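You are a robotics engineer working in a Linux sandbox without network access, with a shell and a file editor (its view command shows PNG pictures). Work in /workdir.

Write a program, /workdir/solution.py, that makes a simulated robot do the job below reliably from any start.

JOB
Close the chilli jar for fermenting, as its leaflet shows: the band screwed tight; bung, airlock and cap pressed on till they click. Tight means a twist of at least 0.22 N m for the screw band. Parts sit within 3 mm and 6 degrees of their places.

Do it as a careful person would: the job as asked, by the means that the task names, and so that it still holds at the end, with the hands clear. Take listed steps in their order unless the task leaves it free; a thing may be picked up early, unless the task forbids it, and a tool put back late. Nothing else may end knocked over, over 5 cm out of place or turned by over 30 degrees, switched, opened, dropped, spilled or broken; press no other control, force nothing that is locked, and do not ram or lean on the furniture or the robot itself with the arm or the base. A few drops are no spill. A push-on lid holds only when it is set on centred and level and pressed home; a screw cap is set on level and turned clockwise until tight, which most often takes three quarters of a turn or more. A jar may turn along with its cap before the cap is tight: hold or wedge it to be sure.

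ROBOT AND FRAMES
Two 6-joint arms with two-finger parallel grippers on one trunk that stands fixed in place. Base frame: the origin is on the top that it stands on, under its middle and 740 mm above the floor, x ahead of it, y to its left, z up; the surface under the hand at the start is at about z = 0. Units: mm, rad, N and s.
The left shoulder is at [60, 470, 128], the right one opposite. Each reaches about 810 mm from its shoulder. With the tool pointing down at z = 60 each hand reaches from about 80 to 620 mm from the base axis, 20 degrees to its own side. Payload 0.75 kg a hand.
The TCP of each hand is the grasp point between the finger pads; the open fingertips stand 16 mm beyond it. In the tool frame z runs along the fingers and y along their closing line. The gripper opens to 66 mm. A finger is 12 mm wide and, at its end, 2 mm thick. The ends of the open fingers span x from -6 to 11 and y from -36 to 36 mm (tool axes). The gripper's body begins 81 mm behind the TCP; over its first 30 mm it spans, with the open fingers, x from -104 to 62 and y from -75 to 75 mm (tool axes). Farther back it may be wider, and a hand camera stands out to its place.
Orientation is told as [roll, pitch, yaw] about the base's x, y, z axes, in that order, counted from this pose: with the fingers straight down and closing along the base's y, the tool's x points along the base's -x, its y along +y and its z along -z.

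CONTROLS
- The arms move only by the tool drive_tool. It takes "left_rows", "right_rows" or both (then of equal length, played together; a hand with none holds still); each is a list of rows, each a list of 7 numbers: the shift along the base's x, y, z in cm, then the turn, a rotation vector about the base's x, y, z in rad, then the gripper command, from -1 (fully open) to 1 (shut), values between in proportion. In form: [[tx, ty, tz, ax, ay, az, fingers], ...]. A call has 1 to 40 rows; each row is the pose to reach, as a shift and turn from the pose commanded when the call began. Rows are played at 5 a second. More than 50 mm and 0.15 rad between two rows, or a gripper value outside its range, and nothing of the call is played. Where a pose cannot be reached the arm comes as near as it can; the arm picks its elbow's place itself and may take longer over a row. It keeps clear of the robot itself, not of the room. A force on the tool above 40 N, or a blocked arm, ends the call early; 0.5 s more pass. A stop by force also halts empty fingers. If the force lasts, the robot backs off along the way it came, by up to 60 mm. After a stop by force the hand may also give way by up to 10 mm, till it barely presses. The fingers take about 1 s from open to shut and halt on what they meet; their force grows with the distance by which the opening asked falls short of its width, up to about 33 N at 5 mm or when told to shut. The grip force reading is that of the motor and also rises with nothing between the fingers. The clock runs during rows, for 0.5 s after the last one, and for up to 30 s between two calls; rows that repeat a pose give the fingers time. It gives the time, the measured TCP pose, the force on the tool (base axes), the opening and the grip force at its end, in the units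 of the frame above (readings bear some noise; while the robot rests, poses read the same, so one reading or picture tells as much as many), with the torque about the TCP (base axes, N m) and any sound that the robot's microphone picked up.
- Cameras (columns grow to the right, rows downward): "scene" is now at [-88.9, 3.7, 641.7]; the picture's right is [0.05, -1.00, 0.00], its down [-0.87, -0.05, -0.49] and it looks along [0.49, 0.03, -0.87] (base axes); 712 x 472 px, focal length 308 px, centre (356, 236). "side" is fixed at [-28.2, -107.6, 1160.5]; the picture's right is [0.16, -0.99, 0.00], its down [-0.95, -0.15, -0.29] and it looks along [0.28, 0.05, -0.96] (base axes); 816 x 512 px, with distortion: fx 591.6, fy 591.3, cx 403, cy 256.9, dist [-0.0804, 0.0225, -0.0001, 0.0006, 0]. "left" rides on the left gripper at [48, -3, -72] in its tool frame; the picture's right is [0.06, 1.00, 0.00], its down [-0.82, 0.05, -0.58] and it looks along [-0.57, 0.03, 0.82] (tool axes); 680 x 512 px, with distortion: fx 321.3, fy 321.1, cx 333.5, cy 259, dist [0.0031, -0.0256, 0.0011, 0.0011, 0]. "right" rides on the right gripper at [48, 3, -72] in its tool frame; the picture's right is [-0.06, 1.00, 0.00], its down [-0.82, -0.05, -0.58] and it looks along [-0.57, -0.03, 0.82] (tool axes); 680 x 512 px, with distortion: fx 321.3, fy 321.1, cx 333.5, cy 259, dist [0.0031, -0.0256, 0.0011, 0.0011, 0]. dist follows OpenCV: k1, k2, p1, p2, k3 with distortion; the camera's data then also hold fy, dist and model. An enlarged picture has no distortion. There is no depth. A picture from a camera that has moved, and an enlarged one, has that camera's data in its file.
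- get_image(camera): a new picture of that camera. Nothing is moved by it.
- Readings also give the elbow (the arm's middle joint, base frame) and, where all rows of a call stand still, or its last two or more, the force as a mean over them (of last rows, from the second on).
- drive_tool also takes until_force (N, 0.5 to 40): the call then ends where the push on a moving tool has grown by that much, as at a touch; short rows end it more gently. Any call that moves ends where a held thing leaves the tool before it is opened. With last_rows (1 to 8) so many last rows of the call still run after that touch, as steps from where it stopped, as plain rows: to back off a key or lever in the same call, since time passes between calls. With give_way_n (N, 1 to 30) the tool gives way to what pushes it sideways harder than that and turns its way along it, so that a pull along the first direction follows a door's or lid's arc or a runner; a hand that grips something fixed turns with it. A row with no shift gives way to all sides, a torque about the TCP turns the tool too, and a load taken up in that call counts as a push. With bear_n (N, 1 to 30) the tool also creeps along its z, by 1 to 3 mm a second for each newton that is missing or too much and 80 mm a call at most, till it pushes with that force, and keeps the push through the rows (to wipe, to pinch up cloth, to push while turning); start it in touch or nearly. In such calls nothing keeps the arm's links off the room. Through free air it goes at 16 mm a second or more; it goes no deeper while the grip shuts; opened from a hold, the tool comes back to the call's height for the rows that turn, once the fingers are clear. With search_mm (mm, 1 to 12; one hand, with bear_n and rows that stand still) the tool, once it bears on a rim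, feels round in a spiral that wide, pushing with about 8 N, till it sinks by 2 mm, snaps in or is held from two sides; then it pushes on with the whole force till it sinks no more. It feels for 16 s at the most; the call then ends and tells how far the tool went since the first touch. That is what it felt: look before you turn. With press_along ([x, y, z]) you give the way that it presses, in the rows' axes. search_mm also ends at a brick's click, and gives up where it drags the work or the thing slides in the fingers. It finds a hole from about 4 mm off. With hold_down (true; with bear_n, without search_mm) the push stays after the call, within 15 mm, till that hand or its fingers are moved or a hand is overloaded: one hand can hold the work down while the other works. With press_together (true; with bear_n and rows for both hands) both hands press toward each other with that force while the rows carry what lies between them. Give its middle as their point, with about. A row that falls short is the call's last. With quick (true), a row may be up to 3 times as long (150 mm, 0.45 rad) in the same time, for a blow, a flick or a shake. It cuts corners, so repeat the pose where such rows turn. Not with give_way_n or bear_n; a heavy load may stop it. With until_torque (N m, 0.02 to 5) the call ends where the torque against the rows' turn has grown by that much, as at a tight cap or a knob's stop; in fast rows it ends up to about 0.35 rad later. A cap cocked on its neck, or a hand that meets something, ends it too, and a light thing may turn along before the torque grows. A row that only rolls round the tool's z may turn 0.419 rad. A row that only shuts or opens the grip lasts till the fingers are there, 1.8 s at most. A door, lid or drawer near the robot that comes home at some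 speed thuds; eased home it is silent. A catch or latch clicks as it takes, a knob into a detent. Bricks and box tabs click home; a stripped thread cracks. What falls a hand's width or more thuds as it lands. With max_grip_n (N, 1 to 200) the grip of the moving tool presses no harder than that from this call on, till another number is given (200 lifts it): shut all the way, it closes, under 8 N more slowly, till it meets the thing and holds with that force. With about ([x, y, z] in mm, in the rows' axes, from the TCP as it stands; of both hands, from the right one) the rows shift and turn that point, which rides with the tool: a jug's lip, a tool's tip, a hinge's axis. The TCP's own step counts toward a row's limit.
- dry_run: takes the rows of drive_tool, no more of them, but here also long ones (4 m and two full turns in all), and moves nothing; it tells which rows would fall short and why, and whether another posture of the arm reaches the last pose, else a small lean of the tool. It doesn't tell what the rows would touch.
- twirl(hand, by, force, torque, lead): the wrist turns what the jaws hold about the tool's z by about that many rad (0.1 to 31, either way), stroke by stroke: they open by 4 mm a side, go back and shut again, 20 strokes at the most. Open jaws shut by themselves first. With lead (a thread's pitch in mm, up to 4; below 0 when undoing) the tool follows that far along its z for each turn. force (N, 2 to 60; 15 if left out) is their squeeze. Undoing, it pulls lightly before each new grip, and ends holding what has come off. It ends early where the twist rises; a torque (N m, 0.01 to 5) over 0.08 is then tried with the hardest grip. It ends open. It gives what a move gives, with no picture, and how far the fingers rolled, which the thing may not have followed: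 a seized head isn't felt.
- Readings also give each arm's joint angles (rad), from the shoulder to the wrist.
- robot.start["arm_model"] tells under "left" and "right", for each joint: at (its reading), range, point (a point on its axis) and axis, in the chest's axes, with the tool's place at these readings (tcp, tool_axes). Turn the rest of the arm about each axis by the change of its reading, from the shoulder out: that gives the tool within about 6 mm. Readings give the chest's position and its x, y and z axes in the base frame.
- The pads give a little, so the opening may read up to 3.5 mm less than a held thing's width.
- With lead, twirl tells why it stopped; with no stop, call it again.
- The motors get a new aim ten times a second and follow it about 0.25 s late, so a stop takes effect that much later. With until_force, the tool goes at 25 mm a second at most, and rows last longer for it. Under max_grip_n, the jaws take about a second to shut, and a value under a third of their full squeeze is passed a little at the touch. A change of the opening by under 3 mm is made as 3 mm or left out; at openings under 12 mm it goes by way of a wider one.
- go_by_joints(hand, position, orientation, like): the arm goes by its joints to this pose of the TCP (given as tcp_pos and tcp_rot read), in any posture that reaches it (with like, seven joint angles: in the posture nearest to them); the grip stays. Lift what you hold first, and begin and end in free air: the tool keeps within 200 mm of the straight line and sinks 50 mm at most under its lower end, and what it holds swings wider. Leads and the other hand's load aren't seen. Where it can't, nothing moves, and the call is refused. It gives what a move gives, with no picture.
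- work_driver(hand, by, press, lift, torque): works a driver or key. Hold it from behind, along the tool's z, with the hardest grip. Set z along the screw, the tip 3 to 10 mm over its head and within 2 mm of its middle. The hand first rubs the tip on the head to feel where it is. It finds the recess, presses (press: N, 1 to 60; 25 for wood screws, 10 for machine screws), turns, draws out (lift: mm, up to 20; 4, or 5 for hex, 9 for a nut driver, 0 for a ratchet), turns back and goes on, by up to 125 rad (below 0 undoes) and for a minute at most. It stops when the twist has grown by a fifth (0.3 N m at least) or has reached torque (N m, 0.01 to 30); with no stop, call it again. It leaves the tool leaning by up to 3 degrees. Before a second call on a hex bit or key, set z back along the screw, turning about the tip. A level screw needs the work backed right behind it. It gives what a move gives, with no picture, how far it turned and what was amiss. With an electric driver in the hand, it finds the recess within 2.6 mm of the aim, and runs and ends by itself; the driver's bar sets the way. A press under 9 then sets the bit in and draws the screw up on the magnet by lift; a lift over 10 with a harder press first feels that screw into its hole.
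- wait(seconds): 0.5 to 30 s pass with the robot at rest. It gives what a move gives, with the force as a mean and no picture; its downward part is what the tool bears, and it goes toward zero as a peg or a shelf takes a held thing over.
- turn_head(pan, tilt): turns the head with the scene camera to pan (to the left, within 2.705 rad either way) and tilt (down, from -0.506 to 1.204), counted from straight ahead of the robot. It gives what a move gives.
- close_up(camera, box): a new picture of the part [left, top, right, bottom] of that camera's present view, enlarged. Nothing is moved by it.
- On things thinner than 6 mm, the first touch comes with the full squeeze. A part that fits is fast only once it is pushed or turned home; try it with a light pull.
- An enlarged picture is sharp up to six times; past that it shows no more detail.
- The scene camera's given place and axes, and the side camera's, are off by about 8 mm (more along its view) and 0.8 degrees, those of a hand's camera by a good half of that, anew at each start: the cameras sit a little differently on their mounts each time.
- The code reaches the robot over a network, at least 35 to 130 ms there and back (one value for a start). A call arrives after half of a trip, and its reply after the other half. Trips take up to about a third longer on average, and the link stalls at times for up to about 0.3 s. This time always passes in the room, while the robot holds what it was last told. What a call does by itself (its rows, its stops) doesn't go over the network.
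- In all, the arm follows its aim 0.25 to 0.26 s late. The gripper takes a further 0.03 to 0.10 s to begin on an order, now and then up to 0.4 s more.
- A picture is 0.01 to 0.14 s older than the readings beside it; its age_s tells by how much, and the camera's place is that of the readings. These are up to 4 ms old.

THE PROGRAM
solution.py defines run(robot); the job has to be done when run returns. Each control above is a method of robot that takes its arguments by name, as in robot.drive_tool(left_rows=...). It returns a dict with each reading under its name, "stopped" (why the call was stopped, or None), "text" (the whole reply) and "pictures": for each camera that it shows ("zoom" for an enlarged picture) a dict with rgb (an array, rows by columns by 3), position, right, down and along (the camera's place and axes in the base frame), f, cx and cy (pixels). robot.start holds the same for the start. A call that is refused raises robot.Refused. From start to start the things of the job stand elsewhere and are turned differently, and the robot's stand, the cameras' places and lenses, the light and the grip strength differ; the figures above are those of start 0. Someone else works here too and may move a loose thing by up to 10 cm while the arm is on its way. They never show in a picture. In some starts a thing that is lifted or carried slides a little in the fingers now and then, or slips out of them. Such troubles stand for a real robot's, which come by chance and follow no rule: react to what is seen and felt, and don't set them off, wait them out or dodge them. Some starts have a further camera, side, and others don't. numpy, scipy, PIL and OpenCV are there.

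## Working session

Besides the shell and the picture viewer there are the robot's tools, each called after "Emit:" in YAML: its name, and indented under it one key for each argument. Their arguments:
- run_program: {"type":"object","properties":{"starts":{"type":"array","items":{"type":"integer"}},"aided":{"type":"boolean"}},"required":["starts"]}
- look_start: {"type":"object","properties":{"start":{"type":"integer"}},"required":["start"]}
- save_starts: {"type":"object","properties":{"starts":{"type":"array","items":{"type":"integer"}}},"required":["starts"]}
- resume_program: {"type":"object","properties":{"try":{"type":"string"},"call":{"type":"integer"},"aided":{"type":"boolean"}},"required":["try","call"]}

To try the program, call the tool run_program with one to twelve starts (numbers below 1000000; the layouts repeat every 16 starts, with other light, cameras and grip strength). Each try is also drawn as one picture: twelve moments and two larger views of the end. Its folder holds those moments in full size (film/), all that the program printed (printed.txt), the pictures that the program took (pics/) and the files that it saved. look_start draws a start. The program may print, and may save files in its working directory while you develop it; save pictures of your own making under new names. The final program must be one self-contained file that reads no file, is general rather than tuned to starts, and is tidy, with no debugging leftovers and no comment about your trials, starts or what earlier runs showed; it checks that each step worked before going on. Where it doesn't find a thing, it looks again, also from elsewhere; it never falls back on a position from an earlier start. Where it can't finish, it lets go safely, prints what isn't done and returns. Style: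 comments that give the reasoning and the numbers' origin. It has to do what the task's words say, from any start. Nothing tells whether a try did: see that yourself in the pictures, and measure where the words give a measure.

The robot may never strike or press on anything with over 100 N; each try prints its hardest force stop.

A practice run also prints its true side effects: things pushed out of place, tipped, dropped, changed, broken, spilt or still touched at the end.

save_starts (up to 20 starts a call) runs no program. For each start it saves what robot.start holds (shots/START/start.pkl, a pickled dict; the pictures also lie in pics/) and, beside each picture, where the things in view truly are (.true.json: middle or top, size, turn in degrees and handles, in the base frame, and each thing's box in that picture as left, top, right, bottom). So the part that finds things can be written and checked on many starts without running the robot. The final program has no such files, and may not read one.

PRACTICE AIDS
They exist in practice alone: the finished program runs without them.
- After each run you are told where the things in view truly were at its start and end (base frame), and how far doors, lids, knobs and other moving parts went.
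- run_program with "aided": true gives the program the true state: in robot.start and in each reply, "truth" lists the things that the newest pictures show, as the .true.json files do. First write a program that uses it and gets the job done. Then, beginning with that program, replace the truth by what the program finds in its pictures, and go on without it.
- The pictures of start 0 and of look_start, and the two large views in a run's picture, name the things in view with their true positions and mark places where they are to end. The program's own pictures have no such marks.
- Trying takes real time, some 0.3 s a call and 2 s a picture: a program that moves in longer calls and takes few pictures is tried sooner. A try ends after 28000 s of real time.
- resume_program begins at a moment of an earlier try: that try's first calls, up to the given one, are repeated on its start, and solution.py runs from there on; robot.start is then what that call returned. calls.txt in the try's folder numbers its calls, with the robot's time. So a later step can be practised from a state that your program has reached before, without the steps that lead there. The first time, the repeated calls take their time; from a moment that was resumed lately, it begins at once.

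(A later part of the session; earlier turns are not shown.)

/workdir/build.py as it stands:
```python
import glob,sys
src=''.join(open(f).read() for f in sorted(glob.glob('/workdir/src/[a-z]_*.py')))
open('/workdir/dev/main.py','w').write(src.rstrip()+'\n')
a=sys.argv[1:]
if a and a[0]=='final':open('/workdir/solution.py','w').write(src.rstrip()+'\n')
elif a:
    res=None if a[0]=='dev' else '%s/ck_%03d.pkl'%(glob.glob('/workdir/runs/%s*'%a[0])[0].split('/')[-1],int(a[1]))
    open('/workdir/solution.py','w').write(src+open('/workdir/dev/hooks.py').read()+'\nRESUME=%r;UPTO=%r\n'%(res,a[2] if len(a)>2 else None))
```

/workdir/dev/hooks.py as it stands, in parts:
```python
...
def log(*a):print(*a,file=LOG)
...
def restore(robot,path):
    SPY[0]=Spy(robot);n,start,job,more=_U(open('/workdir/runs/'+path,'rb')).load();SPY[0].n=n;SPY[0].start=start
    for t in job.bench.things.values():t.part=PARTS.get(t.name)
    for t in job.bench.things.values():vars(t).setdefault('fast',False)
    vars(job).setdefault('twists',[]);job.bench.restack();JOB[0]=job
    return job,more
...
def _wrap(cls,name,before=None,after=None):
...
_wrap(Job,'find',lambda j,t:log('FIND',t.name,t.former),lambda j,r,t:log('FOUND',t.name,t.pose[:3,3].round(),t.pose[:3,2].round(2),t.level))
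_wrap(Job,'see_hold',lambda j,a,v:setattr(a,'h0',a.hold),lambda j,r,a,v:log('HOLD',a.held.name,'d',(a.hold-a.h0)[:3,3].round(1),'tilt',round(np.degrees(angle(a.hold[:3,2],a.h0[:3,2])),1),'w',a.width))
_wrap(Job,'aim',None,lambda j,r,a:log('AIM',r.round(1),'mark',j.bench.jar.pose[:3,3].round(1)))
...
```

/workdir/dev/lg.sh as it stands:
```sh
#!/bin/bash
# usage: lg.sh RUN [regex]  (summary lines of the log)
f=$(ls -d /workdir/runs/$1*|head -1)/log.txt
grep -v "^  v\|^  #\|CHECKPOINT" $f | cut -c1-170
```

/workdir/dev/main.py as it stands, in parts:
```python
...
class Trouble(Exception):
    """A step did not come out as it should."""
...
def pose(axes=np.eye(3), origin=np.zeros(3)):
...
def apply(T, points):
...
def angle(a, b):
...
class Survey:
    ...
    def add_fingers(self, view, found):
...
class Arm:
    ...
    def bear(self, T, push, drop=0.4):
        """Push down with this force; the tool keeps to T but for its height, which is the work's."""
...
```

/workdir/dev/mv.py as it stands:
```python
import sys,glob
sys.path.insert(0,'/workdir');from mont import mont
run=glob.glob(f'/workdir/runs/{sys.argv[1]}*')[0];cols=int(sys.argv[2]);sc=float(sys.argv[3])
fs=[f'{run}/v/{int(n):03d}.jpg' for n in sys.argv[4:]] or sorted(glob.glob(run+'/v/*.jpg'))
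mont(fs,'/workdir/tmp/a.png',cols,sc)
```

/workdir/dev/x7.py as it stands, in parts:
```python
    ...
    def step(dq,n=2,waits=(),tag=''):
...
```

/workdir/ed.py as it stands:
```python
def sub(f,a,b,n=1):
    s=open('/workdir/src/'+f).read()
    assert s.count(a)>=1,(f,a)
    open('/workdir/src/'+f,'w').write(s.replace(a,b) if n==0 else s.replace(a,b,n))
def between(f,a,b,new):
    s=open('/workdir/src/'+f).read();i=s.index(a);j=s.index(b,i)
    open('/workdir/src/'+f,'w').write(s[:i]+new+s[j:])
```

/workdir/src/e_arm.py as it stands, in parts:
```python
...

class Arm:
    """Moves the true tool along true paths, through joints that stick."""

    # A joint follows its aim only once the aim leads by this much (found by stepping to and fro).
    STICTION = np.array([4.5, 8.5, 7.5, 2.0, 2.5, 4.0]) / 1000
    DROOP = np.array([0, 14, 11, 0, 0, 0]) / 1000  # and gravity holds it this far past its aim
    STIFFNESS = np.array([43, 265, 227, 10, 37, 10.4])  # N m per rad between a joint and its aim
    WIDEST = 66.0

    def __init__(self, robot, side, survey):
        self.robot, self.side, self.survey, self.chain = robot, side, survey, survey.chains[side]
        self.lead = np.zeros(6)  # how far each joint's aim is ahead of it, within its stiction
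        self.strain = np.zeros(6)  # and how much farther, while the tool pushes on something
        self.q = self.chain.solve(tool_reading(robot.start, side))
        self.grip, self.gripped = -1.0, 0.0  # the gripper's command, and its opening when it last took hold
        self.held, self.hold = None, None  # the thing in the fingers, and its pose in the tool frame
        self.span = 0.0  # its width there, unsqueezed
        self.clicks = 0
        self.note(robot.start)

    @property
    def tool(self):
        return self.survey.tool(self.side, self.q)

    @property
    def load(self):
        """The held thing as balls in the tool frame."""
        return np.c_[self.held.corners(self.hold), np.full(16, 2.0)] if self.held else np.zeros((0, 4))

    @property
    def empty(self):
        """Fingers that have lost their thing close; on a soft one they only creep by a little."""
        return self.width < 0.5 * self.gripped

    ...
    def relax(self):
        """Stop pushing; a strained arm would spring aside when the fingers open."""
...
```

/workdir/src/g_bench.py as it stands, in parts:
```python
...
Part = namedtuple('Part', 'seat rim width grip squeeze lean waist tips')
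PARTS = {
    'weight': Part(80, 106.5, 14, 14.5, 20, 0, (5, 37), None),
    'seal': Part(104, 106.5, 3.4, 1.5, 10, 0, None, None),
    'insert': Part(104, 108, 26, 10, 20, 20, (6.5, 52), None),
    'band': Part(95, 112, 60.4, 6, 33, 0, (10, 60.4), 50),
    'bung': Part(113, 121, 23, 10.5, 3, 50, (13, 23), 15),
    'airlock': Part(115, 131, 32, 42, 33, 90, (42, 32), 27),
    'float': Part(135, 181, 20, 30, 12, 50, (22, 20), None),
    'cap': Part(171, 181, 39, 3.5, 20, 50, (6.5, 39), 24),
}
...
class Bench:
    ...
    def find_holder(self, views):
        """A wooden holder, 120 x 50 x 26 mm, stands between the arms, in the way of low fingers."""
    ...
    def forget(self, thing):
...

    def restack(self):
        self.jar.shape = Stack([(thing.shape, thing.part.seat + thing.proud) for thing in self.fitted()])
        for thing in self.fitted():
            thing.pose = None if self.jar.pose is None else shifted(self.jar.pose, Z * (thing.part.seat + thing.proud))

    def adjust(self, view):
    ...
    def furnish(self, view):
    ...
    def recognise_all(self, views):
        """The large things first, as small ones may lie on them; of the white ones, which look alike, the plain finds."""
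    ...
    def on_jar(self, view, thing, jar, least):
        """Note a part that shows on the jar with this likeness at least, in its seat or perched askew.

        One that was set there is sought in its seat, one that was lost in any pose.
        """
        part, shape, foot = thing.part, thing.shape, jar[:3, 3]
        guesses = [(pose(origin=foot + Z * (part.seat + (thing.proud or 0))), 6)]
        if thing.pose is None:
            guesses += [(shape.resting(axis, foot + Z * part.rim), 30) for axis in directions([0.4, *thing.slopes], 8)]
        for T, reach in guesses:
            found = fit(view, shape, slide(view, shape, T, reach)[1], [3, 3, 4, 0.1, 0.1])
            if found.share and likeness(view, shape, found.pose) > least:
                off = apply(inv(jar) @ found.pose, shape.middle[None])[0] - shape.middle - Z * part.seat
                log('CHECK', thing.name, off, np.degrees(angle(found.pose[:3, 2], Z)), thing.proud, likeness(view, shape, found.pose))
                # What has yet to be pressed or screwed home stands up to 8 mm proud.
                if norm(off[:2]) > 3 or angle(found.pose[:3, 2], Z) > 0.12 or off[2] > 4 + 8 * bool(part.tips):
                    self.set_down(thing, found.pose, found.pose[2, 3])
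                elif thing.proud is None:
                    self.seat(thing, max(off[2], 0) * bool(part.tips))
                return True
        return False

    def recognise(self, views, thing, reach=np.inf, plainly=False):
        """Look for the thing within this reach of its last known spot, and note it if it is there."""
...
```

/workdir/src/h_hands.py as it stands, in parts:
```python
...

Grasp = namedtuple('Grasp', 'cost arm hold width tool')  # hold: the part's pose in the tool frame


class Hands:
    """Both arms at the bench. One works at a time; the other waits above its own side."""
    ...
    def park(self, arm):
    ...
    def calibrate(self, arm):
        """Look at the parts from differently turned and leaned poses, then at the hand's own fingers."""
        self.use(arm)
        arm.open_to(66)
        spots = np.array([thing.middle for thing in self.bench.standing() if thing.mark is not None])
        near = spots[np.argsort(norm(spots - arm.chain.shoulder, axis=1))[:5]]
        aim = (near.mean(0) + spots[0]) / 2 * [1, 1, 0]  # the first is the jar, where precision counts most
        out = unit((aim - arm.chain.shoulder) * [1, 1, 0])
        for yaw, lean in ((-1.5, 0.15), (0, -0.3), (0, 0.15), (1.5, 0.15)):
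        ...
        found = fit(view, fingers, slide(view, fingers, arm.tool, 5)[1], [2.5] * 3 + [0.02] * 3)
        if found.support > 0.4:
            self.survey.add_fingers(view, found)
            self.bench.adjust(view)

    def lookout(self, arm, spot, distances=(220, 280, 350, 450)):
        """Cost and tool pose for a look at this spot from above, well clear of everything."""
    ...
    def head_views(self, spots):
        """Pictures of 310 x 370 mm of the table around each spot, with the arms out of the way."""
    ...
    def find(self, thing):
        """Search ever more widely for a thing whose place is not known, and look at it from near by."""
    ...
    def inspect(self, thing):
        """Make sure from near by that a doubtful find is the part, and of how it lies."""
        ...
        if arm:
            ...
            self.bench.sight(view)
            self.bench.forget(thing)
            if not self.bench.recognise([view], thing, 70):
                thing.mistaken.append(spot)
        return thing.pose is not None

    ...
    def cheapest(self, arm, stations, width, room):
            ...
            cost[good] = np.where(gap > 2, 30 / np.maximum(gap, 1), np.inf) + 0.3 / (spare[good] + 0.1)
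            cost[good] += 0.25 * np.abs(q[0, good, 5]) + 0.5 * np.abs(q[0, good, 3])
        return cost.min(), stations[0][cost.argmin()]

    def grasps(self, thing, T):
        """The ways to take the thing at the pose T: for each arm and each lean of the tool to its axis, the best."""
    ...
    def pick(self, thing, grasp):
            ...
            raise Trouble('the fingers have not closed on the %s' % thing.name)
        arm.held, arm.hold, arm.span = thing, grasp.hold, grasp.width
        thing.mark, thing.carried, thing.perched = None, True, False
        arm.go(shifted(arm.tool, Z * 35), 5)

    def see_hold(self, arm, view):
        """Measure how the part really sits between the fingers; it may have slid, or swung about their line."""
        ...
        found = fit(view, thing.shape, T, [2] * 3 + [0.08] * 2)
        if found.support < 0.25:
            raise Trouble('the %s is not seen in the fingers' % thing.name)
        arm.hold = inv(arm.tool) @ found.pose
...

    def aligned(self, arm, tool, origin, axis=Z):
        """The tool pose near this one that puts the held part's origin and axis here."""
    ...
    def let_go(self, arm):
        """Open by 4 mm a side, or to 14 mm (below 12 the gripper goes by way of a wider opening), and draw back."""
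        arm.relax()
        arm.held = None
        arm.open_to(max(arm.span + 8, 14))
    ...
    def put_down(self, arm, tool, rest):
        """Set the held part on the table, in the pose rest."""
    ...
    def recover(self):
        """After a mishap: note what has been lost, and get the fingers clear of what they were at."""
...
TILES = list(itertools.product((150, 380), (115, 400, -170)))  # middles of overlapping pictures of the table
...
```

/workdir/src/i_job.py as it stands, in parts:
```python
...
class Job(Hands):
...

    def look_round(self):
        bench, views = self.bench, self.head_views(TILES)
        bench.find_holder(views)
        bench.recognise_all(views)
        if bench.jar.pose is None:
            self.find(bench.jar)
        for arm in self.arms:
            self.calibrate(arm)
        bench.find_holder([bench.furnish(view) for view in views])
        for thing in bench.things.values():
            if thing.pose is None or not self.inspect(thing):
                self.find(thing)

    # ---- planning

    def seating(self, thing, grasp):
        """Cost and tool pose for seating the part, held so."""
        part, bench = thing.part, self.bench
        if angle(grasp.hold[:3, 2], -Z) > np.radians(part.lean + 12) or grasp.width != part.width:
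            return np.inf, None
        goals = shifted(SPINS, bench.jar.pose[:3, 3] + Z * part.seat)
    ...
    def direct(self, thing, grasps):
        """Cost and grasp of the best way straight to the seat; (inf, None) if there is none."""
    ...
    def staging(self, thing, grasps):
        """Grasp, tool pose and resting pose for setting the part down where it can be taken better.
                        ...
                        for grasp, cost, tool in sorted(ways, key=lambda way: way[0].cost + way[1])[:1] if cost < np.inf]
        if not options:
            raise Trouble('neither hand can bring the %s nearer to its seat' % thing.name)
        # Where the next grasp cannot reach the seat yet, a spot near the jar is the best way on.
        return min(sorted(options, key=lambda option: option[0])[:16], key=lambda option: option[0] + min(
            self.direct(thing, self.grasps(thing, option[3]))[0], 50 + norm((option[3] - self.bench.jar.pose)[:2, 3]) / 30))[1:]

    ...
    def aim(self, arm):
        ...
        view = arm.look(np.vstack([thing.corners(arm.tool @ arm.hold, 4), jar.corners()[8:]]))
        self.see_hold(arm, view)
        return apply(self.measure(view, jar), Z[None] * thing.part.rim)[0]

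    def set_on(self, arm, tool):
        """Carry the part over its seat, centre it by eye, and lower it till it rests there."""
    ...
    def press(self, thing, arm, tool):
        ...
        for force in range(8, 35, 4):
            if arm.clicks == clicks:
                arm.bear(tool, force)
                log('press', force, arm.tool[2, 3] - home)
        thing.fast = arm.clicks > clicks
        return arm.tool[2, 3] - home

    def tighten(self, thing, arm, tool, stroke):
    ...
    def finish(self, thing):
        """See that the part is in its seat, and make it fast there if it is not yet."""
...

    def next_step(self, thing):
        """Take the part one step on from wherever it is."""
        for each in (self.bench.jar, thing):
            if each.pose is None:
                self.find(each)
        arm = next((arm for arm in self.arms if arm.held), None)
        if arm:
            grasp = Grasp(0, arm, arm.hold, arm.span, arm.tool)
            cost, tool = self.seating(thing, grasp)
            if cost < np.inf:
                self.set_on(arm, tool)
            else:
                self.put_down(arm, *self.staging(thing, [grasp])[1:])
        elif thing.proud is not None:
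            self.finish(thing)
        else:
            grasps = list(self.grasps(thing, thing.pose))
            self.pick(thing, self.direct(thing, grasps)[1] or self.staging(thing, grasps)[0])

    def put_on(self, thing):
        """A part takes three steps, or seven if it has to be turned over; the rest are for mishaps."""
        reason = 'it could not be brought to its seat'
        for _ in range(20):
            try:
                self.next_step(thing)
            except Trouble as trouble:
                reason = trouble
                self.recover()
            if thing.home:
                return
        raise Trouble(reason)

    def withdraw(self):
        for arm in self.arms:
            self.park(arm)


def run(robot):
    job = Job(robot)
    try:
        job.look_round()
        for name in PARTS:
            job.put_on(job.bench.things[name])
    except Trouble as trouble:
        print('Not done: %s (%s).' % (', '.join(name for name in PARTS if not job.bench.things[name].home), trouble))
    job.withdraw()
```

```bash
cd /workdir && cat > tmp/e.py <<'EOF'
from ed import *
between('i_job.py',"    def look_round(self):","    # ---- planning",'''    def look_round(self):
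        bench, views = self.bench, self.head_views(TILES)
        bench.find_holder(views)
        bench.recognise_all(views)
        for arm in self.arms:
            self.persist(self.calibrate, arm)
        bench.find_holder([bench.furnish(view) for view in views])
        for thing in bench.things.values():
            try:
                if thing.pose is None or not self.inspect(thing):
                    self.find(thing)
            except Trouble:
                self.recover()  # it is sought again when its turn comes

''')
sub('i_job.py',"""        if angle(grasp.hold[:3, 2], -Z) > np.radians(part.lean + 12) or grasp.width != part.width:
""","""        if angle(grasp.hold[:3, 2], -Z) > np.radians(part.lean + 12) or grasp.width != part.width or bench.jar.pose is None:
""")
sub('i_job.py',"""        if not options:
            raise Trouble('neither hand can bring""","""        if not options:
            if not any(arm.held for arm in self.arms):
                self.bench.doubt(thing)
            raise Trouble('neither hand can bring""")
sub('i_job.py',"50 + norm((option[3] - self.bench.jar.pose)[:2, 3]) / 30))[1:]","50 + norm(option[3][:2, 3] - self.bench.jar.former[:2]) / 30))[1:]")
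sub('i_job.py',"""        self.see_hold(arm, view)
        return apply(""","""        if not self.see_hold(arm, view):
            raise Trouble('the %s is not seen in the fingers' % thing.name)
        return apply(""")
s=open('src/i_job.py').read();i=s.index("    def next_step(self, thing):")
open('src/i_job.py','w').write(s[:i]+'''    def next_step(self, thing):
        """Take the part one step on from wherever it is; return whether it is home."""
        if thing.pose is None:
            self.find(thing)
        arm = next((arm for arm in self.arms if arm.held), None)
        if arm:
            cost, tool = self.seating(thing, arm.grasp)
            if cost < np.inf and arm.fumbles < 3:
                self.set_on(arm, tool)
            else:
                self.lay_down(arm)
        elif thing.proud is not None:
            self.finish(thing)
        else:
            grasps = list(self.grasps(thing, thing.pose))
            self.pick(thing, self.direct(thing, grasps)[1] or self.staging(thing, grasps)[0])
        return thing.home

    def lay_down(self, arm):
        self.put_down(arm, *self.staging(arm.held, [arm.grasp])[1:])

    def persist(self, step, subject):
        """Repeat a step till it says that it is done. A part takes up to ten; the rest are for mishaps."""
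        troubles = []
        for _ in range(40):
            try:
                if self.bench.jar.pose is None:
                    self.find(self.bench.jar)
                if step(subject):
                    return
            except Trouble as trouble:
                troubles.append(trouble)
                self.recover()
                if len(troubles) == 12:
                    raise
        raise Trouble('forty steps did not bring it home')

    def withdraw(self, arm):
        """Lay down what is still held, and take the hand away."""
        for _ in range(4):
            try:
                if arm.held:
                    self.lay_down(arm)
                return self.park(arm)
            except Trouble:
                self.recover()


def run(robot):
    job = Job(robot)
    parts = [job.bench.things[name] for name in PARTS]
    try:
        job.look_round()
        for thing in parts:
            job.persist(job.next_step, thing)
    except Trouble as trouble:
        print('Not done: %s (%s).' % (', '.join(thing.name for thing in parts if not thing.home), trouble))
    for arm in job.arms:
        job.withdraw(arm)
''')
sub('h_hands.py',"""Grasp = namedtuple('Grasp', 'cost arm hold width tool')  # hold: the part's pose in the tool frame


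""","")
sub('e_arm.py',"class Arm:","""Grasp = namedtuple('Grasp', 'cost arm hold width tool')  # hold: the part's pose in the tool frame


class Arm:""")
sub('e_arm.py',"""        self.clicks = 0
""","""        self.clicks = 0
        self.fumbles, self.mishaps = 0, []  # mishaps in this hold, and the joint angles of all so far
""")
sub('e_arm.py',"""    @property
    def load(self):""","""    @property
    def grasp(self):
        return Grasp(0, self, self.hold, self.span, self.tool)

    @property
    def load(self):""")
sub('h_hands.py',"arm.held, arm.hold, arm.span = thing, grasp.hold, grasp.width\n","arm.held, arm.hold, arm.span, arm.fumbles = thing, grasp.hold, grasp.width, 0\n")
sub('h_hands.py',"""        if found.support > 0.4:
            self.survey.add_fingers(view, found)
            self.bench.adjust(view)
""","""        if found.support > 0.4:
            self.survey.add_fingers(view, found)
            self.bench.adjust(view)
        return True
""")
sub('h_hands.py',"""            self.bench.forget(thing)
            if not self.bench.recognise([view], thing, 70):
                thing.mistaken.append(spot)
""","""            self.bench.forget(thing)
            if not self.bench.recognise([view], thing, 70):
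                thing.mistaken.append(spot)
""")
sub('g_bench.py',"""    def restack(self):""","""    def doubt(self, thing):
        thing.mistaken.append(thing.middle)
        self.forget(thing)

    def restack(self):""")
sub('h_hands.py',"""            cost[good] += 0.25 * np.abs(q[0, good, 5]) + 0.5 * np.abs(q[0, good, 3])
""","""            cost[good] += 0.25 * np.abs(q[0, good, 5]) + 0.5 * np.abs(q[0, good, 3])
            # What has gone wrong once is tried another way.
            cost += 2 * sum(norm(q[0] - mishap, axis=1) < 0.5 for mishap in arm.mishaps)
""")
between('h_hands.py',"        if found.support < 0.25:\n            raise Trouble('the %s is not seen","    def aligned(",'''        if found.support > 0.25:
            arm.hold = inv(arm.tool) @ found.pose
            self.bench.furnish(view)
            if angle(found.pose[:3, 2], held[:3, 2]) > 0.2:
                raise Trouble('the %s has swung in the fingers' % thing.name)
        return found.support > 0.25

''')
sub('h_hands.py',"""            arm.relax()
            if not arm.held and arm.grip == 1:""","""            arm.fumbles += 1
            arm.mishaps.append(arm.q)
            arm.relax()
            if not arm.held and arm.grip == 1:""")
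s=open('dev/hooks.py').read()
s=s.replace("job.put_on(job.bench.things[name])","job.persist(job.next_step,job.bench.things[name])").replace("            job.withdraw()","            for a in job.arms:job.withdraw(a)")
s=s.replace("vars(t).setdefault('fast',False)","vars(t).setdefault('fast',False);vars(t).setdefault('carried',False)\n    for a in job.arms:vars(a).setdefault('fumbles',0);vars(a).setdefault('mishaps',[])")
s=s.replace("_wrap(Job,'see_hold',lambda j,a,v:setattr(a,'h0',a.hold),lambda j,r,a,v:log('HOLD',a.held.name,","_wrap(Job,'see_hold',lambda j,a,v:setattr(a,'h0',a.hold),lambda j,r,a,v:log('HOLD',a.held.name,r,")
open('dev/hooks.py','w').write(s)
EOF
PYTHONPATH=. python3 tmp/e.py && python3 build.py 027 461
```

```text
(no output)
```

Emit:
resume_program:
  try: "027"
  call: 461

```text
refused: try: one of 017_start0, 018_start0, 019_start0, 020_start0, 021_start0, 022_start0, 023_start0, 024_start0, 025_start0, 026_start2, 026_start0, 027_start0
```

Emit:
resume_program:
  try: "027_start0"
  call: 461

```text
start 0: the program ran to its end; ended at 1046 s after 220 calls; force stops 0; side effects: none; picture: runs/028_start0/film.png
truly, at the start (base frame, mm): chilli jar middle [244.0, 145.0, 53.0], turned 110.0 degrees; stoneware weight middle [338.0, 231.0, 11.0], turned -140.0 degrees; rubber seal middle [140.0, 297.0, 18.0], turned 55.0 degrees; lid insert middle [382.0, 151.0, 9.0], turned -54.0 degrees; airlock float middle [292.0, -2.0, 18.0], turned -159.0 degrees; screw band middle [383.0, 362.0, 10.0], turned -52.0 degrees; rubber bung middle [447.0, -39.0, 9.0], turned 165.0 degrees; airlock middle [201.0, -90.0, 16.0], turned -40.0 degrees; airlock cap middle [203.0, 41.0, 7.0], turned -119.0 degrees; oak stave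 middle [377.0, -425.0, 49.0], turned 180.0 degrees; fermenting jar leaflet middle [614.0, 255.0, 133.0], turned -89.0 degrees; oak stave middle [377.0, -387.0, 49.0], turned 180.0 degrees; oak stave middle [423.0, -425.0, 49.0], turned 180.0 degrees; oak stave middle [377.0, -349.0, 49.0], turned 180.0 degrees; oak stave middle [423.0, -387.0, 49.0], turned 180.0 degrees; top hoop middle [255.0, -470.0, 7.0], turned 90.0 degrees
truly, at the end (base frame, mm): chilli jar middle [246.0, 166.0, 53.0], turned 15.0 degrees; lid insert middle [246.0, 166.0, 112.0], turned -123.0 degrees; airlock float middle [246.0, 167.0, 156.0], turned 137.0 degrees; screw band middle [246.0, 166.0, 105.0], turned 168.0 degrees; rubber bung middle [246.0, 166.0, 122.0], turned -159.0 degrees; airlock middle [246.0, 166.0, 148.0], turned 65.0 degrees; airlock cap middle [203.0, 41.0, 7.0], turned -119.0 degrees; oak stave middle [377.0, -425.0, 49.0], turned 180.0 degrees; oak stave middle [377.0, -387.0, 49.0], turned 180.0 degrees; oak stave middle [423.0, -425.0, 49.0], turned 180.0 degrees; oak stave middle [377.0, -349.0, 49.0], turned 180.0 degrees; oak stave middle [423.0, -387.0, 49.0], turned 180.0 degrees; top hoop middle [255.0, -470.0, 7.0], turned 90.0 degrees; oak stave middle [423.0, -349.0, 49.0], turned 180.0 degrees; wing nut middle [260.0, -355.0, 11.0], turned -180.0 degrees; stave holder middle [400.0, -425.0, 10.0], turned -90.0 degrees
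not done float the fingers have not closed on the float
{'the float is not in its seat': 1, 'the fingers have not closed on the float': 11}
```

```bash
cd /workdir && dev/lg.sh 028 | head -30; grep -n -B22 -m1 "^LOWER" runs/028_start0/log.txt | cut -c1-170 | grep -v "v4.. cap"; ls runs/028_start0/v/*.jpg | sed 's/.*\///;s/.jpg//' | head -9 | tr '\n' ' '; python3 dev/mv.py 028 3 0.75 $(ls runs/028_start0/v/*.jpg | sed 's/.*\///;s/.jpg//' | head -6)
```

```text
STEP float t 709.6 cpu 1
SETON float q [ 1.04  0.01  1.72 -0.02  1.39  0.01]
HOLD float True d [ 0.5  0.1 -2. ] tilt 0.6 w 19.2
AIM [243.6 164.7 179.6] mark [243.4 165.5  -0.1]
HOLD float True d [ 0.  -0.1 -0.1] tilt 0.2 w 19.2
AIM [243.7 163.9 179.4] mark [243.4 165.6  -0.1]
LOWER [ 0.1 -0.1  0.9]
STEP float t 749.6 cpu 2
CHECK float [-0.11  0.36  5.61] 0.7170470083788528 0 0.887570544057433
TROUBLE the float is not in its seat
STEP float t 754.7 cpu 3
PICK float left cost 0.8 lean 0 at [244. 164. 139.] [-0.01  0.01  1.  ] q [ 1.05 -0.    1.72 -0.02  1.39 -0.51]
LOWER [-0.5  0.5 -1.4]
TROUBLE the fingers have not closed on the float
STEP float t 775.0 cpu 5
PICK float left cost 0.8 lean 0 at [244. 164. 139.] [-0.01  0.01  1.  ] q [ 1.04 -0.    1.72 -0.02  1.39  0.53]
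LOWER [-2.2  2.  -1.2]
TROUBLE the fingers have not closed on the float
STEP float t 801.3 cpu 6
PICK float left cost 0.9 lean 0 at [244. 164. 139.] [-0.01  0.01  1.  ] q [ 1.05 -0.    1.72 -0.02  1.39 -1.03]
LOWER [-0.3 -0.3 -0.4]
TROUBLE the fingers have not closed on the float
STEP float t 824.7 cpu 7
PICK float left cost 0.9 lean 0 at [244. 164. 139.] [-0.01  0.01  1.  ] q [ 1.04 -0.    1.72 -0.02  1.39  1.05]
LOWER [-1.1  0.4 -2. ]
TROUBLE the fingers have not closed on the float
STEP float t 848.0 cpu 8
PICK float left cost 1.0 lean 0 at [244. 164. 139.] [-0.01  0.01  1.  ] q [ 1.05 -0.01  1.72 -0.02  1.39 -1.55]
LOWER [ 0.5  0.4 -0.6]
TROUBLE the fingers have not closed on the float
17-  v466 jar like 0.63
18-AIM [243.7 163.9 179.4] mark [243.4 165.6  -0.1]
19-  #467 t718 l n2 [ -0.59  -4.05 -18.28]  p [246.2, 156.3, 230.2] F [1.5, -1.0, 4.8] T [0.11, -0.03, -0.06] w 19.2 9.8
20-  #468 t719 l n2 [4.66 0.19 5.19]  p [246.3, 155.9, 230.4] F [-2.5, 2.8, -2.1] T [0.1, -0.03, -0.07] w 19.2 10.0
21-  #469 t720 l n2 [-0.72  3.98  2.1 ]  p [247.3, 156.1, 231.5] F [3.3, -8.9, 3.7] T [0.07, 0.08, 0.01] w 19.2 9.6
22-  #470 t721 l n2 [ 0.08 -0.48 -7.13]  p [248.1, 156.6, 227.4] F [2.8, -6.0, 3.5] T [0.04, 0.1, -0.1] w 19.2 9.4
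23-  #471 t722 l n2 [-2.93 -2.08 -2.52]  p [247.1, 158.5, 226.3] F [-2.1, 3.3, -0.3] T [-0.11, -0.05, 0.12] w 19.2 9.9
24-  #472 t723 l n2 [ 1.35 -4.23  3.05]  p [248.1, 155.6, 226.0] F [-1.4, 4.1, -3.4] T [0.03, 0.02, -0.09] w 19.2 10.1
25-  #473 t724 l n2 [-1.75  1.76  1.28]  p [246.5, 156.9, 226.1] F [-2.4, 4.9, -3.5] T [-0.12, 0.05, -0.09] w 19.2 9.6
26-  #474 t726 l n6 [ 0.25  1.58 -8.29]  p [246.5, 155.9, 224.1] F [0.9, -2.5, 3.4] T [0.1, 0.0, 0.11] w 19.2 9.7
27-  #475 t728 l n6 [ 1.01  0.96 -0.7 ]  p [246.6, 155.8, 220.1] F [2.1, -5.4, 3.1] T [0.03, 0.11, 0.08] w 19.2 10.0
28-  #476 t729 l n6 [ 0.55  0.26 -3.98]  p [246.4, 156.2, 215.9] F [3.1, -6.2, 1.7] T [0.08, 0.09, -0.06] w 19.2 9.7
29-  #477 t731 l n6 [ 0.41  0.09 -4.44]  p [246.8, 155.5, 213.2] F [2.0, -3.4, 3.7] T [0.03, 0.09, -0.08] w 19.2 9.8
30-  #478 t733 l n6 [ 0.23 -0.02 -3.11]  p [246.7, 156.1, 209.4] F [3.0, -4.3, 2.8] T [0.1, 0.06, -0.05] w 19.2 9.8
31-  #479 t735 l n6 [ 0.22 -0.39 -5.53]  p [247.9, 156.5, 207.1] F [-0.3, -0.7, 3.8] T [0.14, -0.04, -0.01] w 19.2 9.6
32-  #480 t736 l n6 [-2.78 -1.7  -2.35]  p [247.2, 156.5, 204.6] F [1.6, -1.2, 4.1] T [0.13, -0.02, -0.09] w 19.2 9.3
33-  #481 t738 l n6 [-0.03 -0.05 -2.48]  p [247.5, 156.1, 202.8] F [0.6, -0.4, 3.4] T [0.12, -0.02, -0.02] w 19.2 9.5
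34-  #482 t740 l n6 [ 0.01 -0.02 -1.81]  p [247.5, 156.3, 200.5] F [1.3, -1.0, 3.0] T [0.08, -0.04, -0.06] w 19.2 9.4
35-  #483 t742 l n6 [ 0.01 -0.02 -1.91]  p [247.2, 156.2, 198.5] F [1.2, -1.0, 3.7] T [0.09, 0.02, -0.09] w 19.2 9.7
36-  #484 t744 l n6 [ 0. -0.  0.]  p [247.1, 156.3, 198.2] F [2.1, -0.9, 2.7] T [0.09, -0.02, -0.12] w 19.2 9.8
37-  #485 t745 l n6 [-0.  0. -0.]  p [247.2, 156.3, 197.8] F [1.5, -2.0, 4.0] T [0.02, 0.06, -0.01] w 19.2 9.7
38:LOWER [ 0.1 -0.1  0.9]
464 466 491 495 497 511 514 531 533 
```

View /workdir/tmp/a.png

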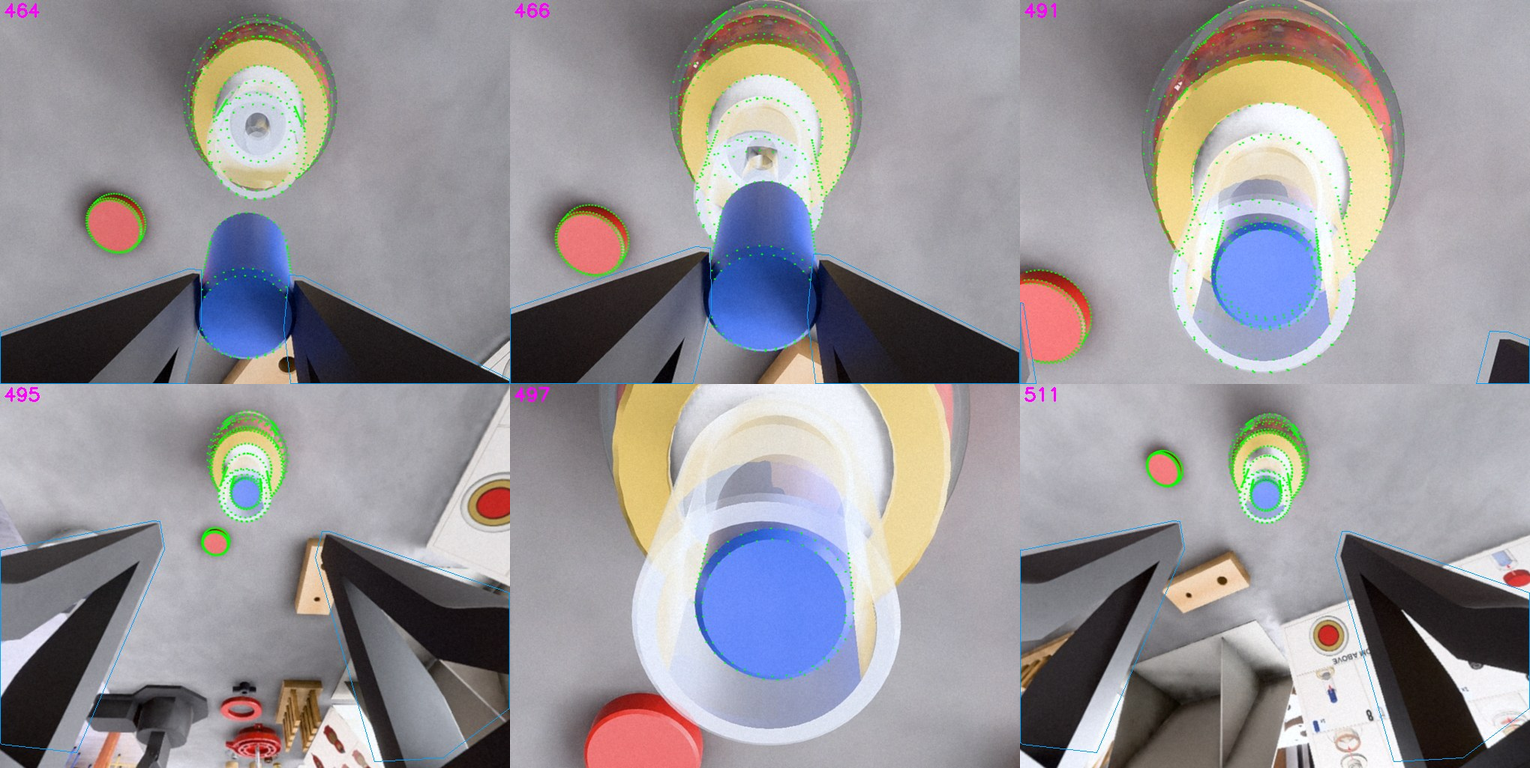

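```bash
cd /workdir && python3 - <<'EOF'
import json
t=json.load(open('shots/0/pics/000_scene.true.json'))
print([ (k,type(v).__name__) for k,v in t.items()])
for x in t['things']:
    if 'air' in x['name'] or 'jar' in x['name']:print({k:v for k,v in x.items() if k not in('box',)})
for k,v in t.items():
    if k!='things':print(k,str(v)[:1500])
EOF
cat runs/028_start0/printed.txt | tail -5 | cut -c1-300
```

```text
[('time_s', 'float'), ('things', 'list')]
{'name': 'chilli jar', 'centre': [244.0, 145.0, 53.0], 'size': [76.0, 76.0, 106.0], 'yaw': 110.0, 'tilt': 0, 'foot_top_z': [0.0, 107.0]}
{'name': 'airlock float', 'centre': [292.0, -2.0, 18.0], 'size': [20.0, 20.0, 36.0], 'yaw': -159.0, 'tilt': 0, 'foot_top_z': [0.0, 36.0]}
{'name': 'airlock', 'centre': [201.0, -90.0, 16.0], 'size': [32.0, 32.0, 66.0], 'yaw': -40.0, 'tilt': 90, 'foot_top_z': [0.0, 32.0]}
{'name': 'airlock cap', 'centre': [203.0, 41.0, 7.0], 'size': [39.0, 39.0, 13.0], 'yaw': -119.0, 'tilt': 0, 'foot_top_z': [0.0, 13.0]}
{'name': 'fermenting jar leaflet', 'centre': [614.0, 255.0, 133.0], 'size': [420.0, 193.0, 265.0], 'yaw': -89.0, 'tilt': 0, 'foot_top_z': [0.0, 265.0]}
time_s 0.0
not done float the fingers have not closed on the float
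{'the float is not in its seat': 1, 'the fingers have not closed on the float': 11}
```

View /workdir/runs/028_start0/film.png

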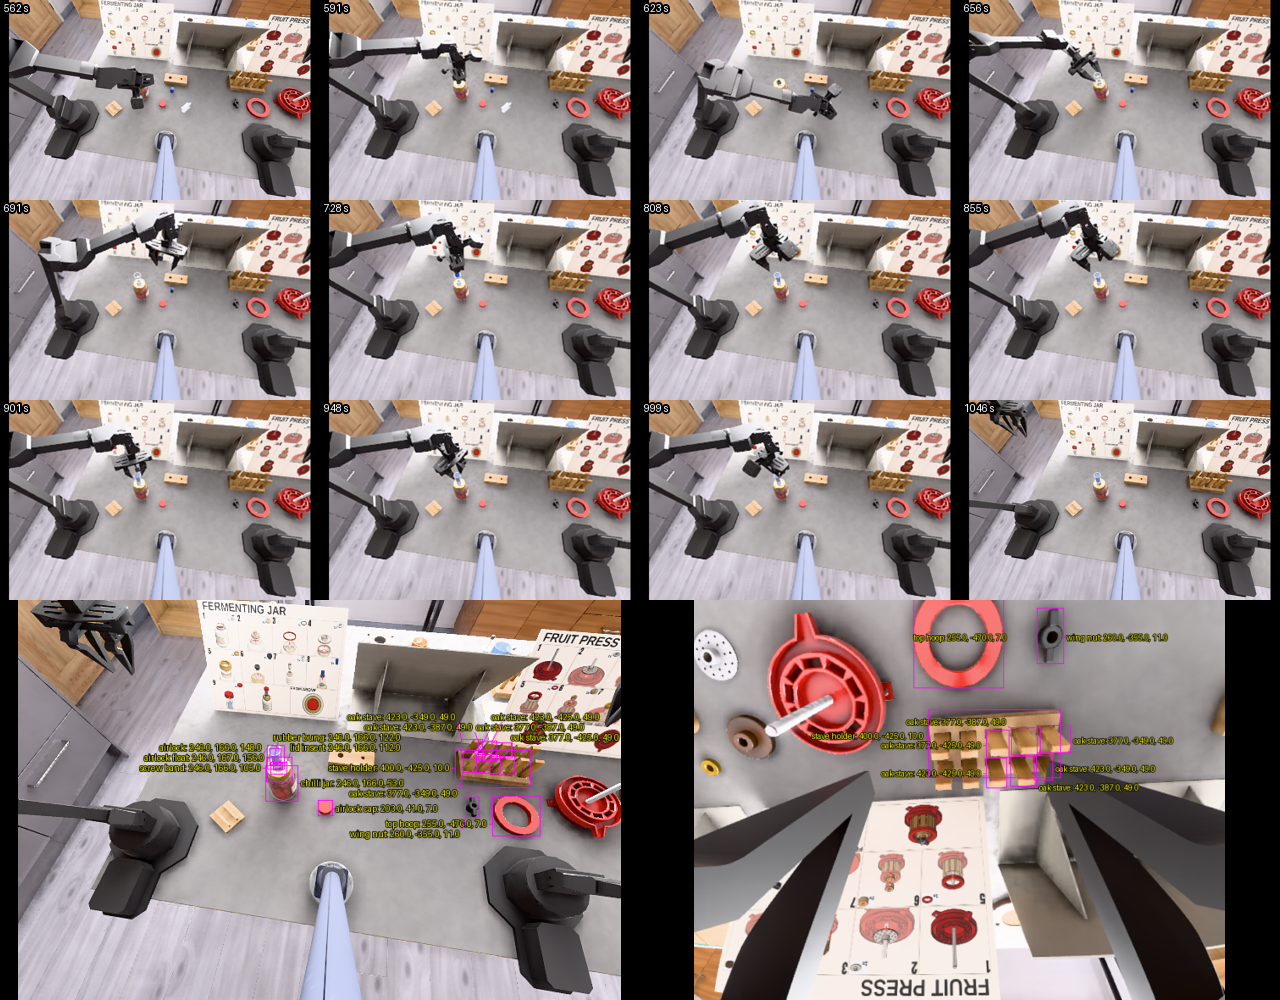

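```bash
cd /workdir && cat > tmp/e.py <<'EOF'
from ed import *
sub('g_bench.py',"'float': Part(135,","'float': Part(138,")
sub('g_bench.py',"off[2] > 4 + 8 * bool(part.tips)","off[2] > 5 + 7 * bool(part.tips)")
EOF
PYTHONPATH=. python3 tmp/e.py; ls runs/028_start0/ck* | head -3; n=$(ls runs/028_start0/ck* | sed -n 2p | sed 's/.*ck_//;s/.pkl//'); python3 build.py 028 $n; echo $n
```

```text
runs/028_start0/ck_461.pkl
runs/028_start0/ck_488.pkl
runs/028_start0/ck_492.pkl
488
```

Emit:
resume_program:
  try: "028_start0"
  call: 488

```text
start 0: the program ran to its end; ended at 829 s after 59 calls; force stops 0; side effects: none; picture: runs/029_start0/film.png
truly, at the start (base frame, mm): chilli jar middle [244.0, 145.0, 53.0], turned 110.0 degrees; stoneware weight middle [338.0, 231.0, 11.0], turned -140.0 degrees; rubber seal middle [140.0, 297.0, 18.0], turned 55.0 degrees; lid insert middle [382.0, 151.0, 9.0], turned -54.0 degrees; airlock float middle [292.0, -2.0, 18.0], turned -159.0 degrees; screw band middle [383.0, 362.0, 10.0], turned -52.0 degrees; rubber bung middle [447.0, -39.0, 9.0], turned 165.0 degrees; airlock middle [201.0, -90.0, 16.0], turned -40.0 degrees; airlock cap middle [203.0, 41.0, 7.0], turned -119.0 degrees; oak stave middle [377.0, -425.0, 49.0], turned 180.0 degrees; fermenting jar leaflet middle [614.0, 255.0, 133.0], turned -89.0 degrees; oak stave middle [377.0, -387.0, 49.0], turned 180.0 degrees; oak stave middle [423.0, -425.0, 49.0], turned 180.0 degrees; oak stave middle [377.0, -349.0, 49.0], turned 180.0 degrees; oak stave middle [423.0, -387.0, 49.0], turned 180.0 degrees; top hoop middle [255.0, -470.0, 7.0], turned 90.0 degrees
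truly, at the end (base frame, mm): chilli jar middle [247.0, 165.0, 53.0], turned 15.0 degrees; lid insert middle [246.0, 165.0, 112.0], turned -123.0 degrees; airlock float middle [247.0, 165.0, 156.0], turned 137.0 degrees; screw band middle [247.0, 165.0, 105.0], turned 167.0 degrees; rubber bung middle [246.0, 165.0, 122.0], turned -160.0 degrees; airlock middle [246.0, 165.0, 148.0], turned 65.0 degrees; airlock cap middle [246.0, 165.0, 179.0], turned -89.0 degrees; oak stave middle [377.0, -425.0, 49.0], turned 180.0 degrees; oak stave middle [377.0, -387.0, 49.0], turned 180.0 degrees; oak stave middle [423.0, -425.0, 49.0], turned 180.0 degrees; oak stave middle [377.0, -349.0, 49.0], turned 180.0 degrees; oak stave middle [423.0, -387.0, 49.0], turned 180.0 degrees; top hoop middle [255.0, -470.0, 7.0], turned 90.0 degrees; oak stave middle [423.0, -349.0, 49.0], turned 180.0 degrees; wing nut middle [260.0, -355.0, 11.0], turned -180.0 degrees; stave holder middle [400.0, -425.0, 10.0], turned -90.0 degrees
{}
```

```bash
cd /workdir && dev/lg.sh 029 | head -40; python3 dev/mv.py 029 3 0.6 $(ls runs/029_start0/v/*.jpg | sed 's/.*\///;s/.jpg//' | tail -6)
```

```text
STEP float t 749.6 cpu 0
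CHECK float [-0.12  0.43  2.69] 0.45998913357539517 0 0.9112084494905702
STEP cap t 752.4 cpu 1
PICK cap left cost 1.6 lean 0 at [201.  40.   0.] [0. 0. 1.] q [ 1.27  0.49  1.59 -0.02  1.04 -0.28]
LOWER [ 0.3 -1.1  1. ]
STEP cap t 779.1 cpu 3
SETON cap q [ 1.04  0.    1.69 -0.02  1.42  0.01]
HOLD cap True d [-0.5  0.5  0.2] tilt 0.3 w 38.1
AIM [243.8 164.2 180.3] mark [243.3 165.3  -0.1]
HOLD cap True d [-0.   0.  -0.1] tilt 0.2 w 38.1
AIM [243.8 164.2 179.7] mark [243.1 165.5  -0.1]
LOWER [-0.2 -0.5  4.4]
STEP cap t 802.8 cpu 4
CHECK cap [-0.02  0.02  4.47] 0.2828253276069549 4.44679145287958 0.8836523133087065
LOWER [0.2 0.2 2.5]
STEP cap t 821.6 cpu 5
CHECK cap [-0.02  0.06  0.24] 0.2518141316367751 0 0.8768862244588704
END 829.3 cpu 6
```

View /workdir/tmp/a.png

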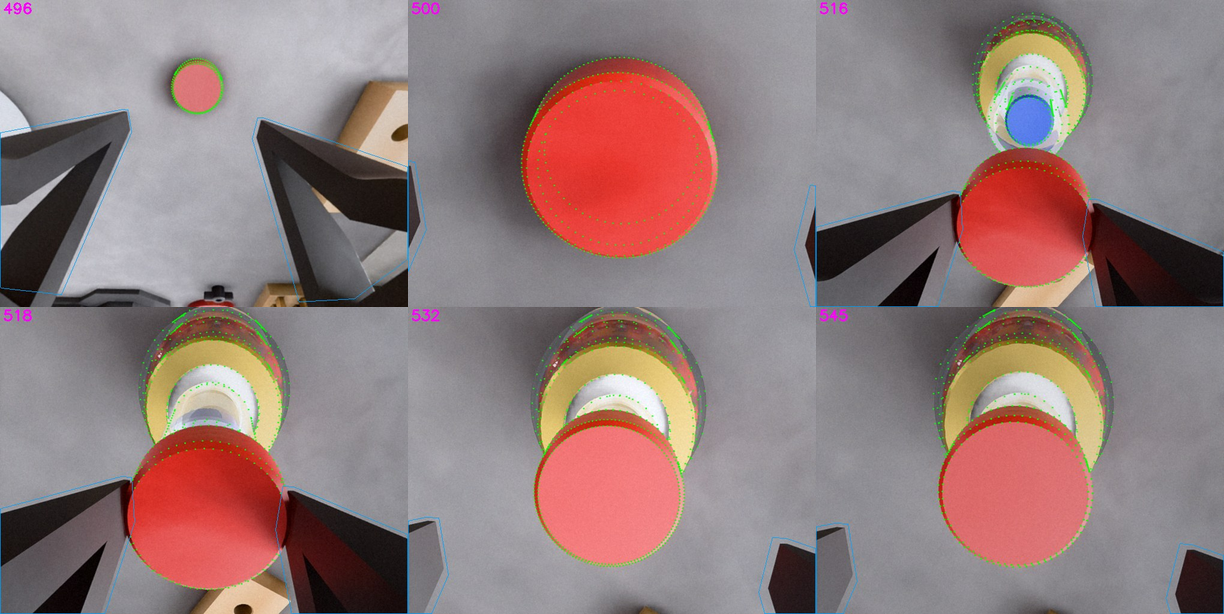

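```bash
cd /workdir && grep -n "snap" runs/029_start0/log.txt | cut -c1-200; cat > tmp/e.py <<'EOF'
from ed import *
sub('g_bench.py',"'cap': Part(171,","'cap': Part(172.5,")
sub('i_job.py',"""            if arm.clicks == clicks:
                arm.bear(tool, force)
                log('press', force, arm.tool[2, 3] - home)
""","""            arm.bear(tool, force)
            log('press', force, arm.tool[2, 3] - home)
            if arm.clicks > clicks:
                break
""")
EOF
PYTHONPATH=. python3 tmp/e.py; python3 build.py dev
```

```text
87:  #539 t817 l n6 [-0.37 -0.22 -2.31]  p [246.9, 158.1, 201.8] F [-0.5, -1.1, 12.6] T [0.21, 0.13, 0.12] w 25.6 0.1 heard: snap heard=snap
```

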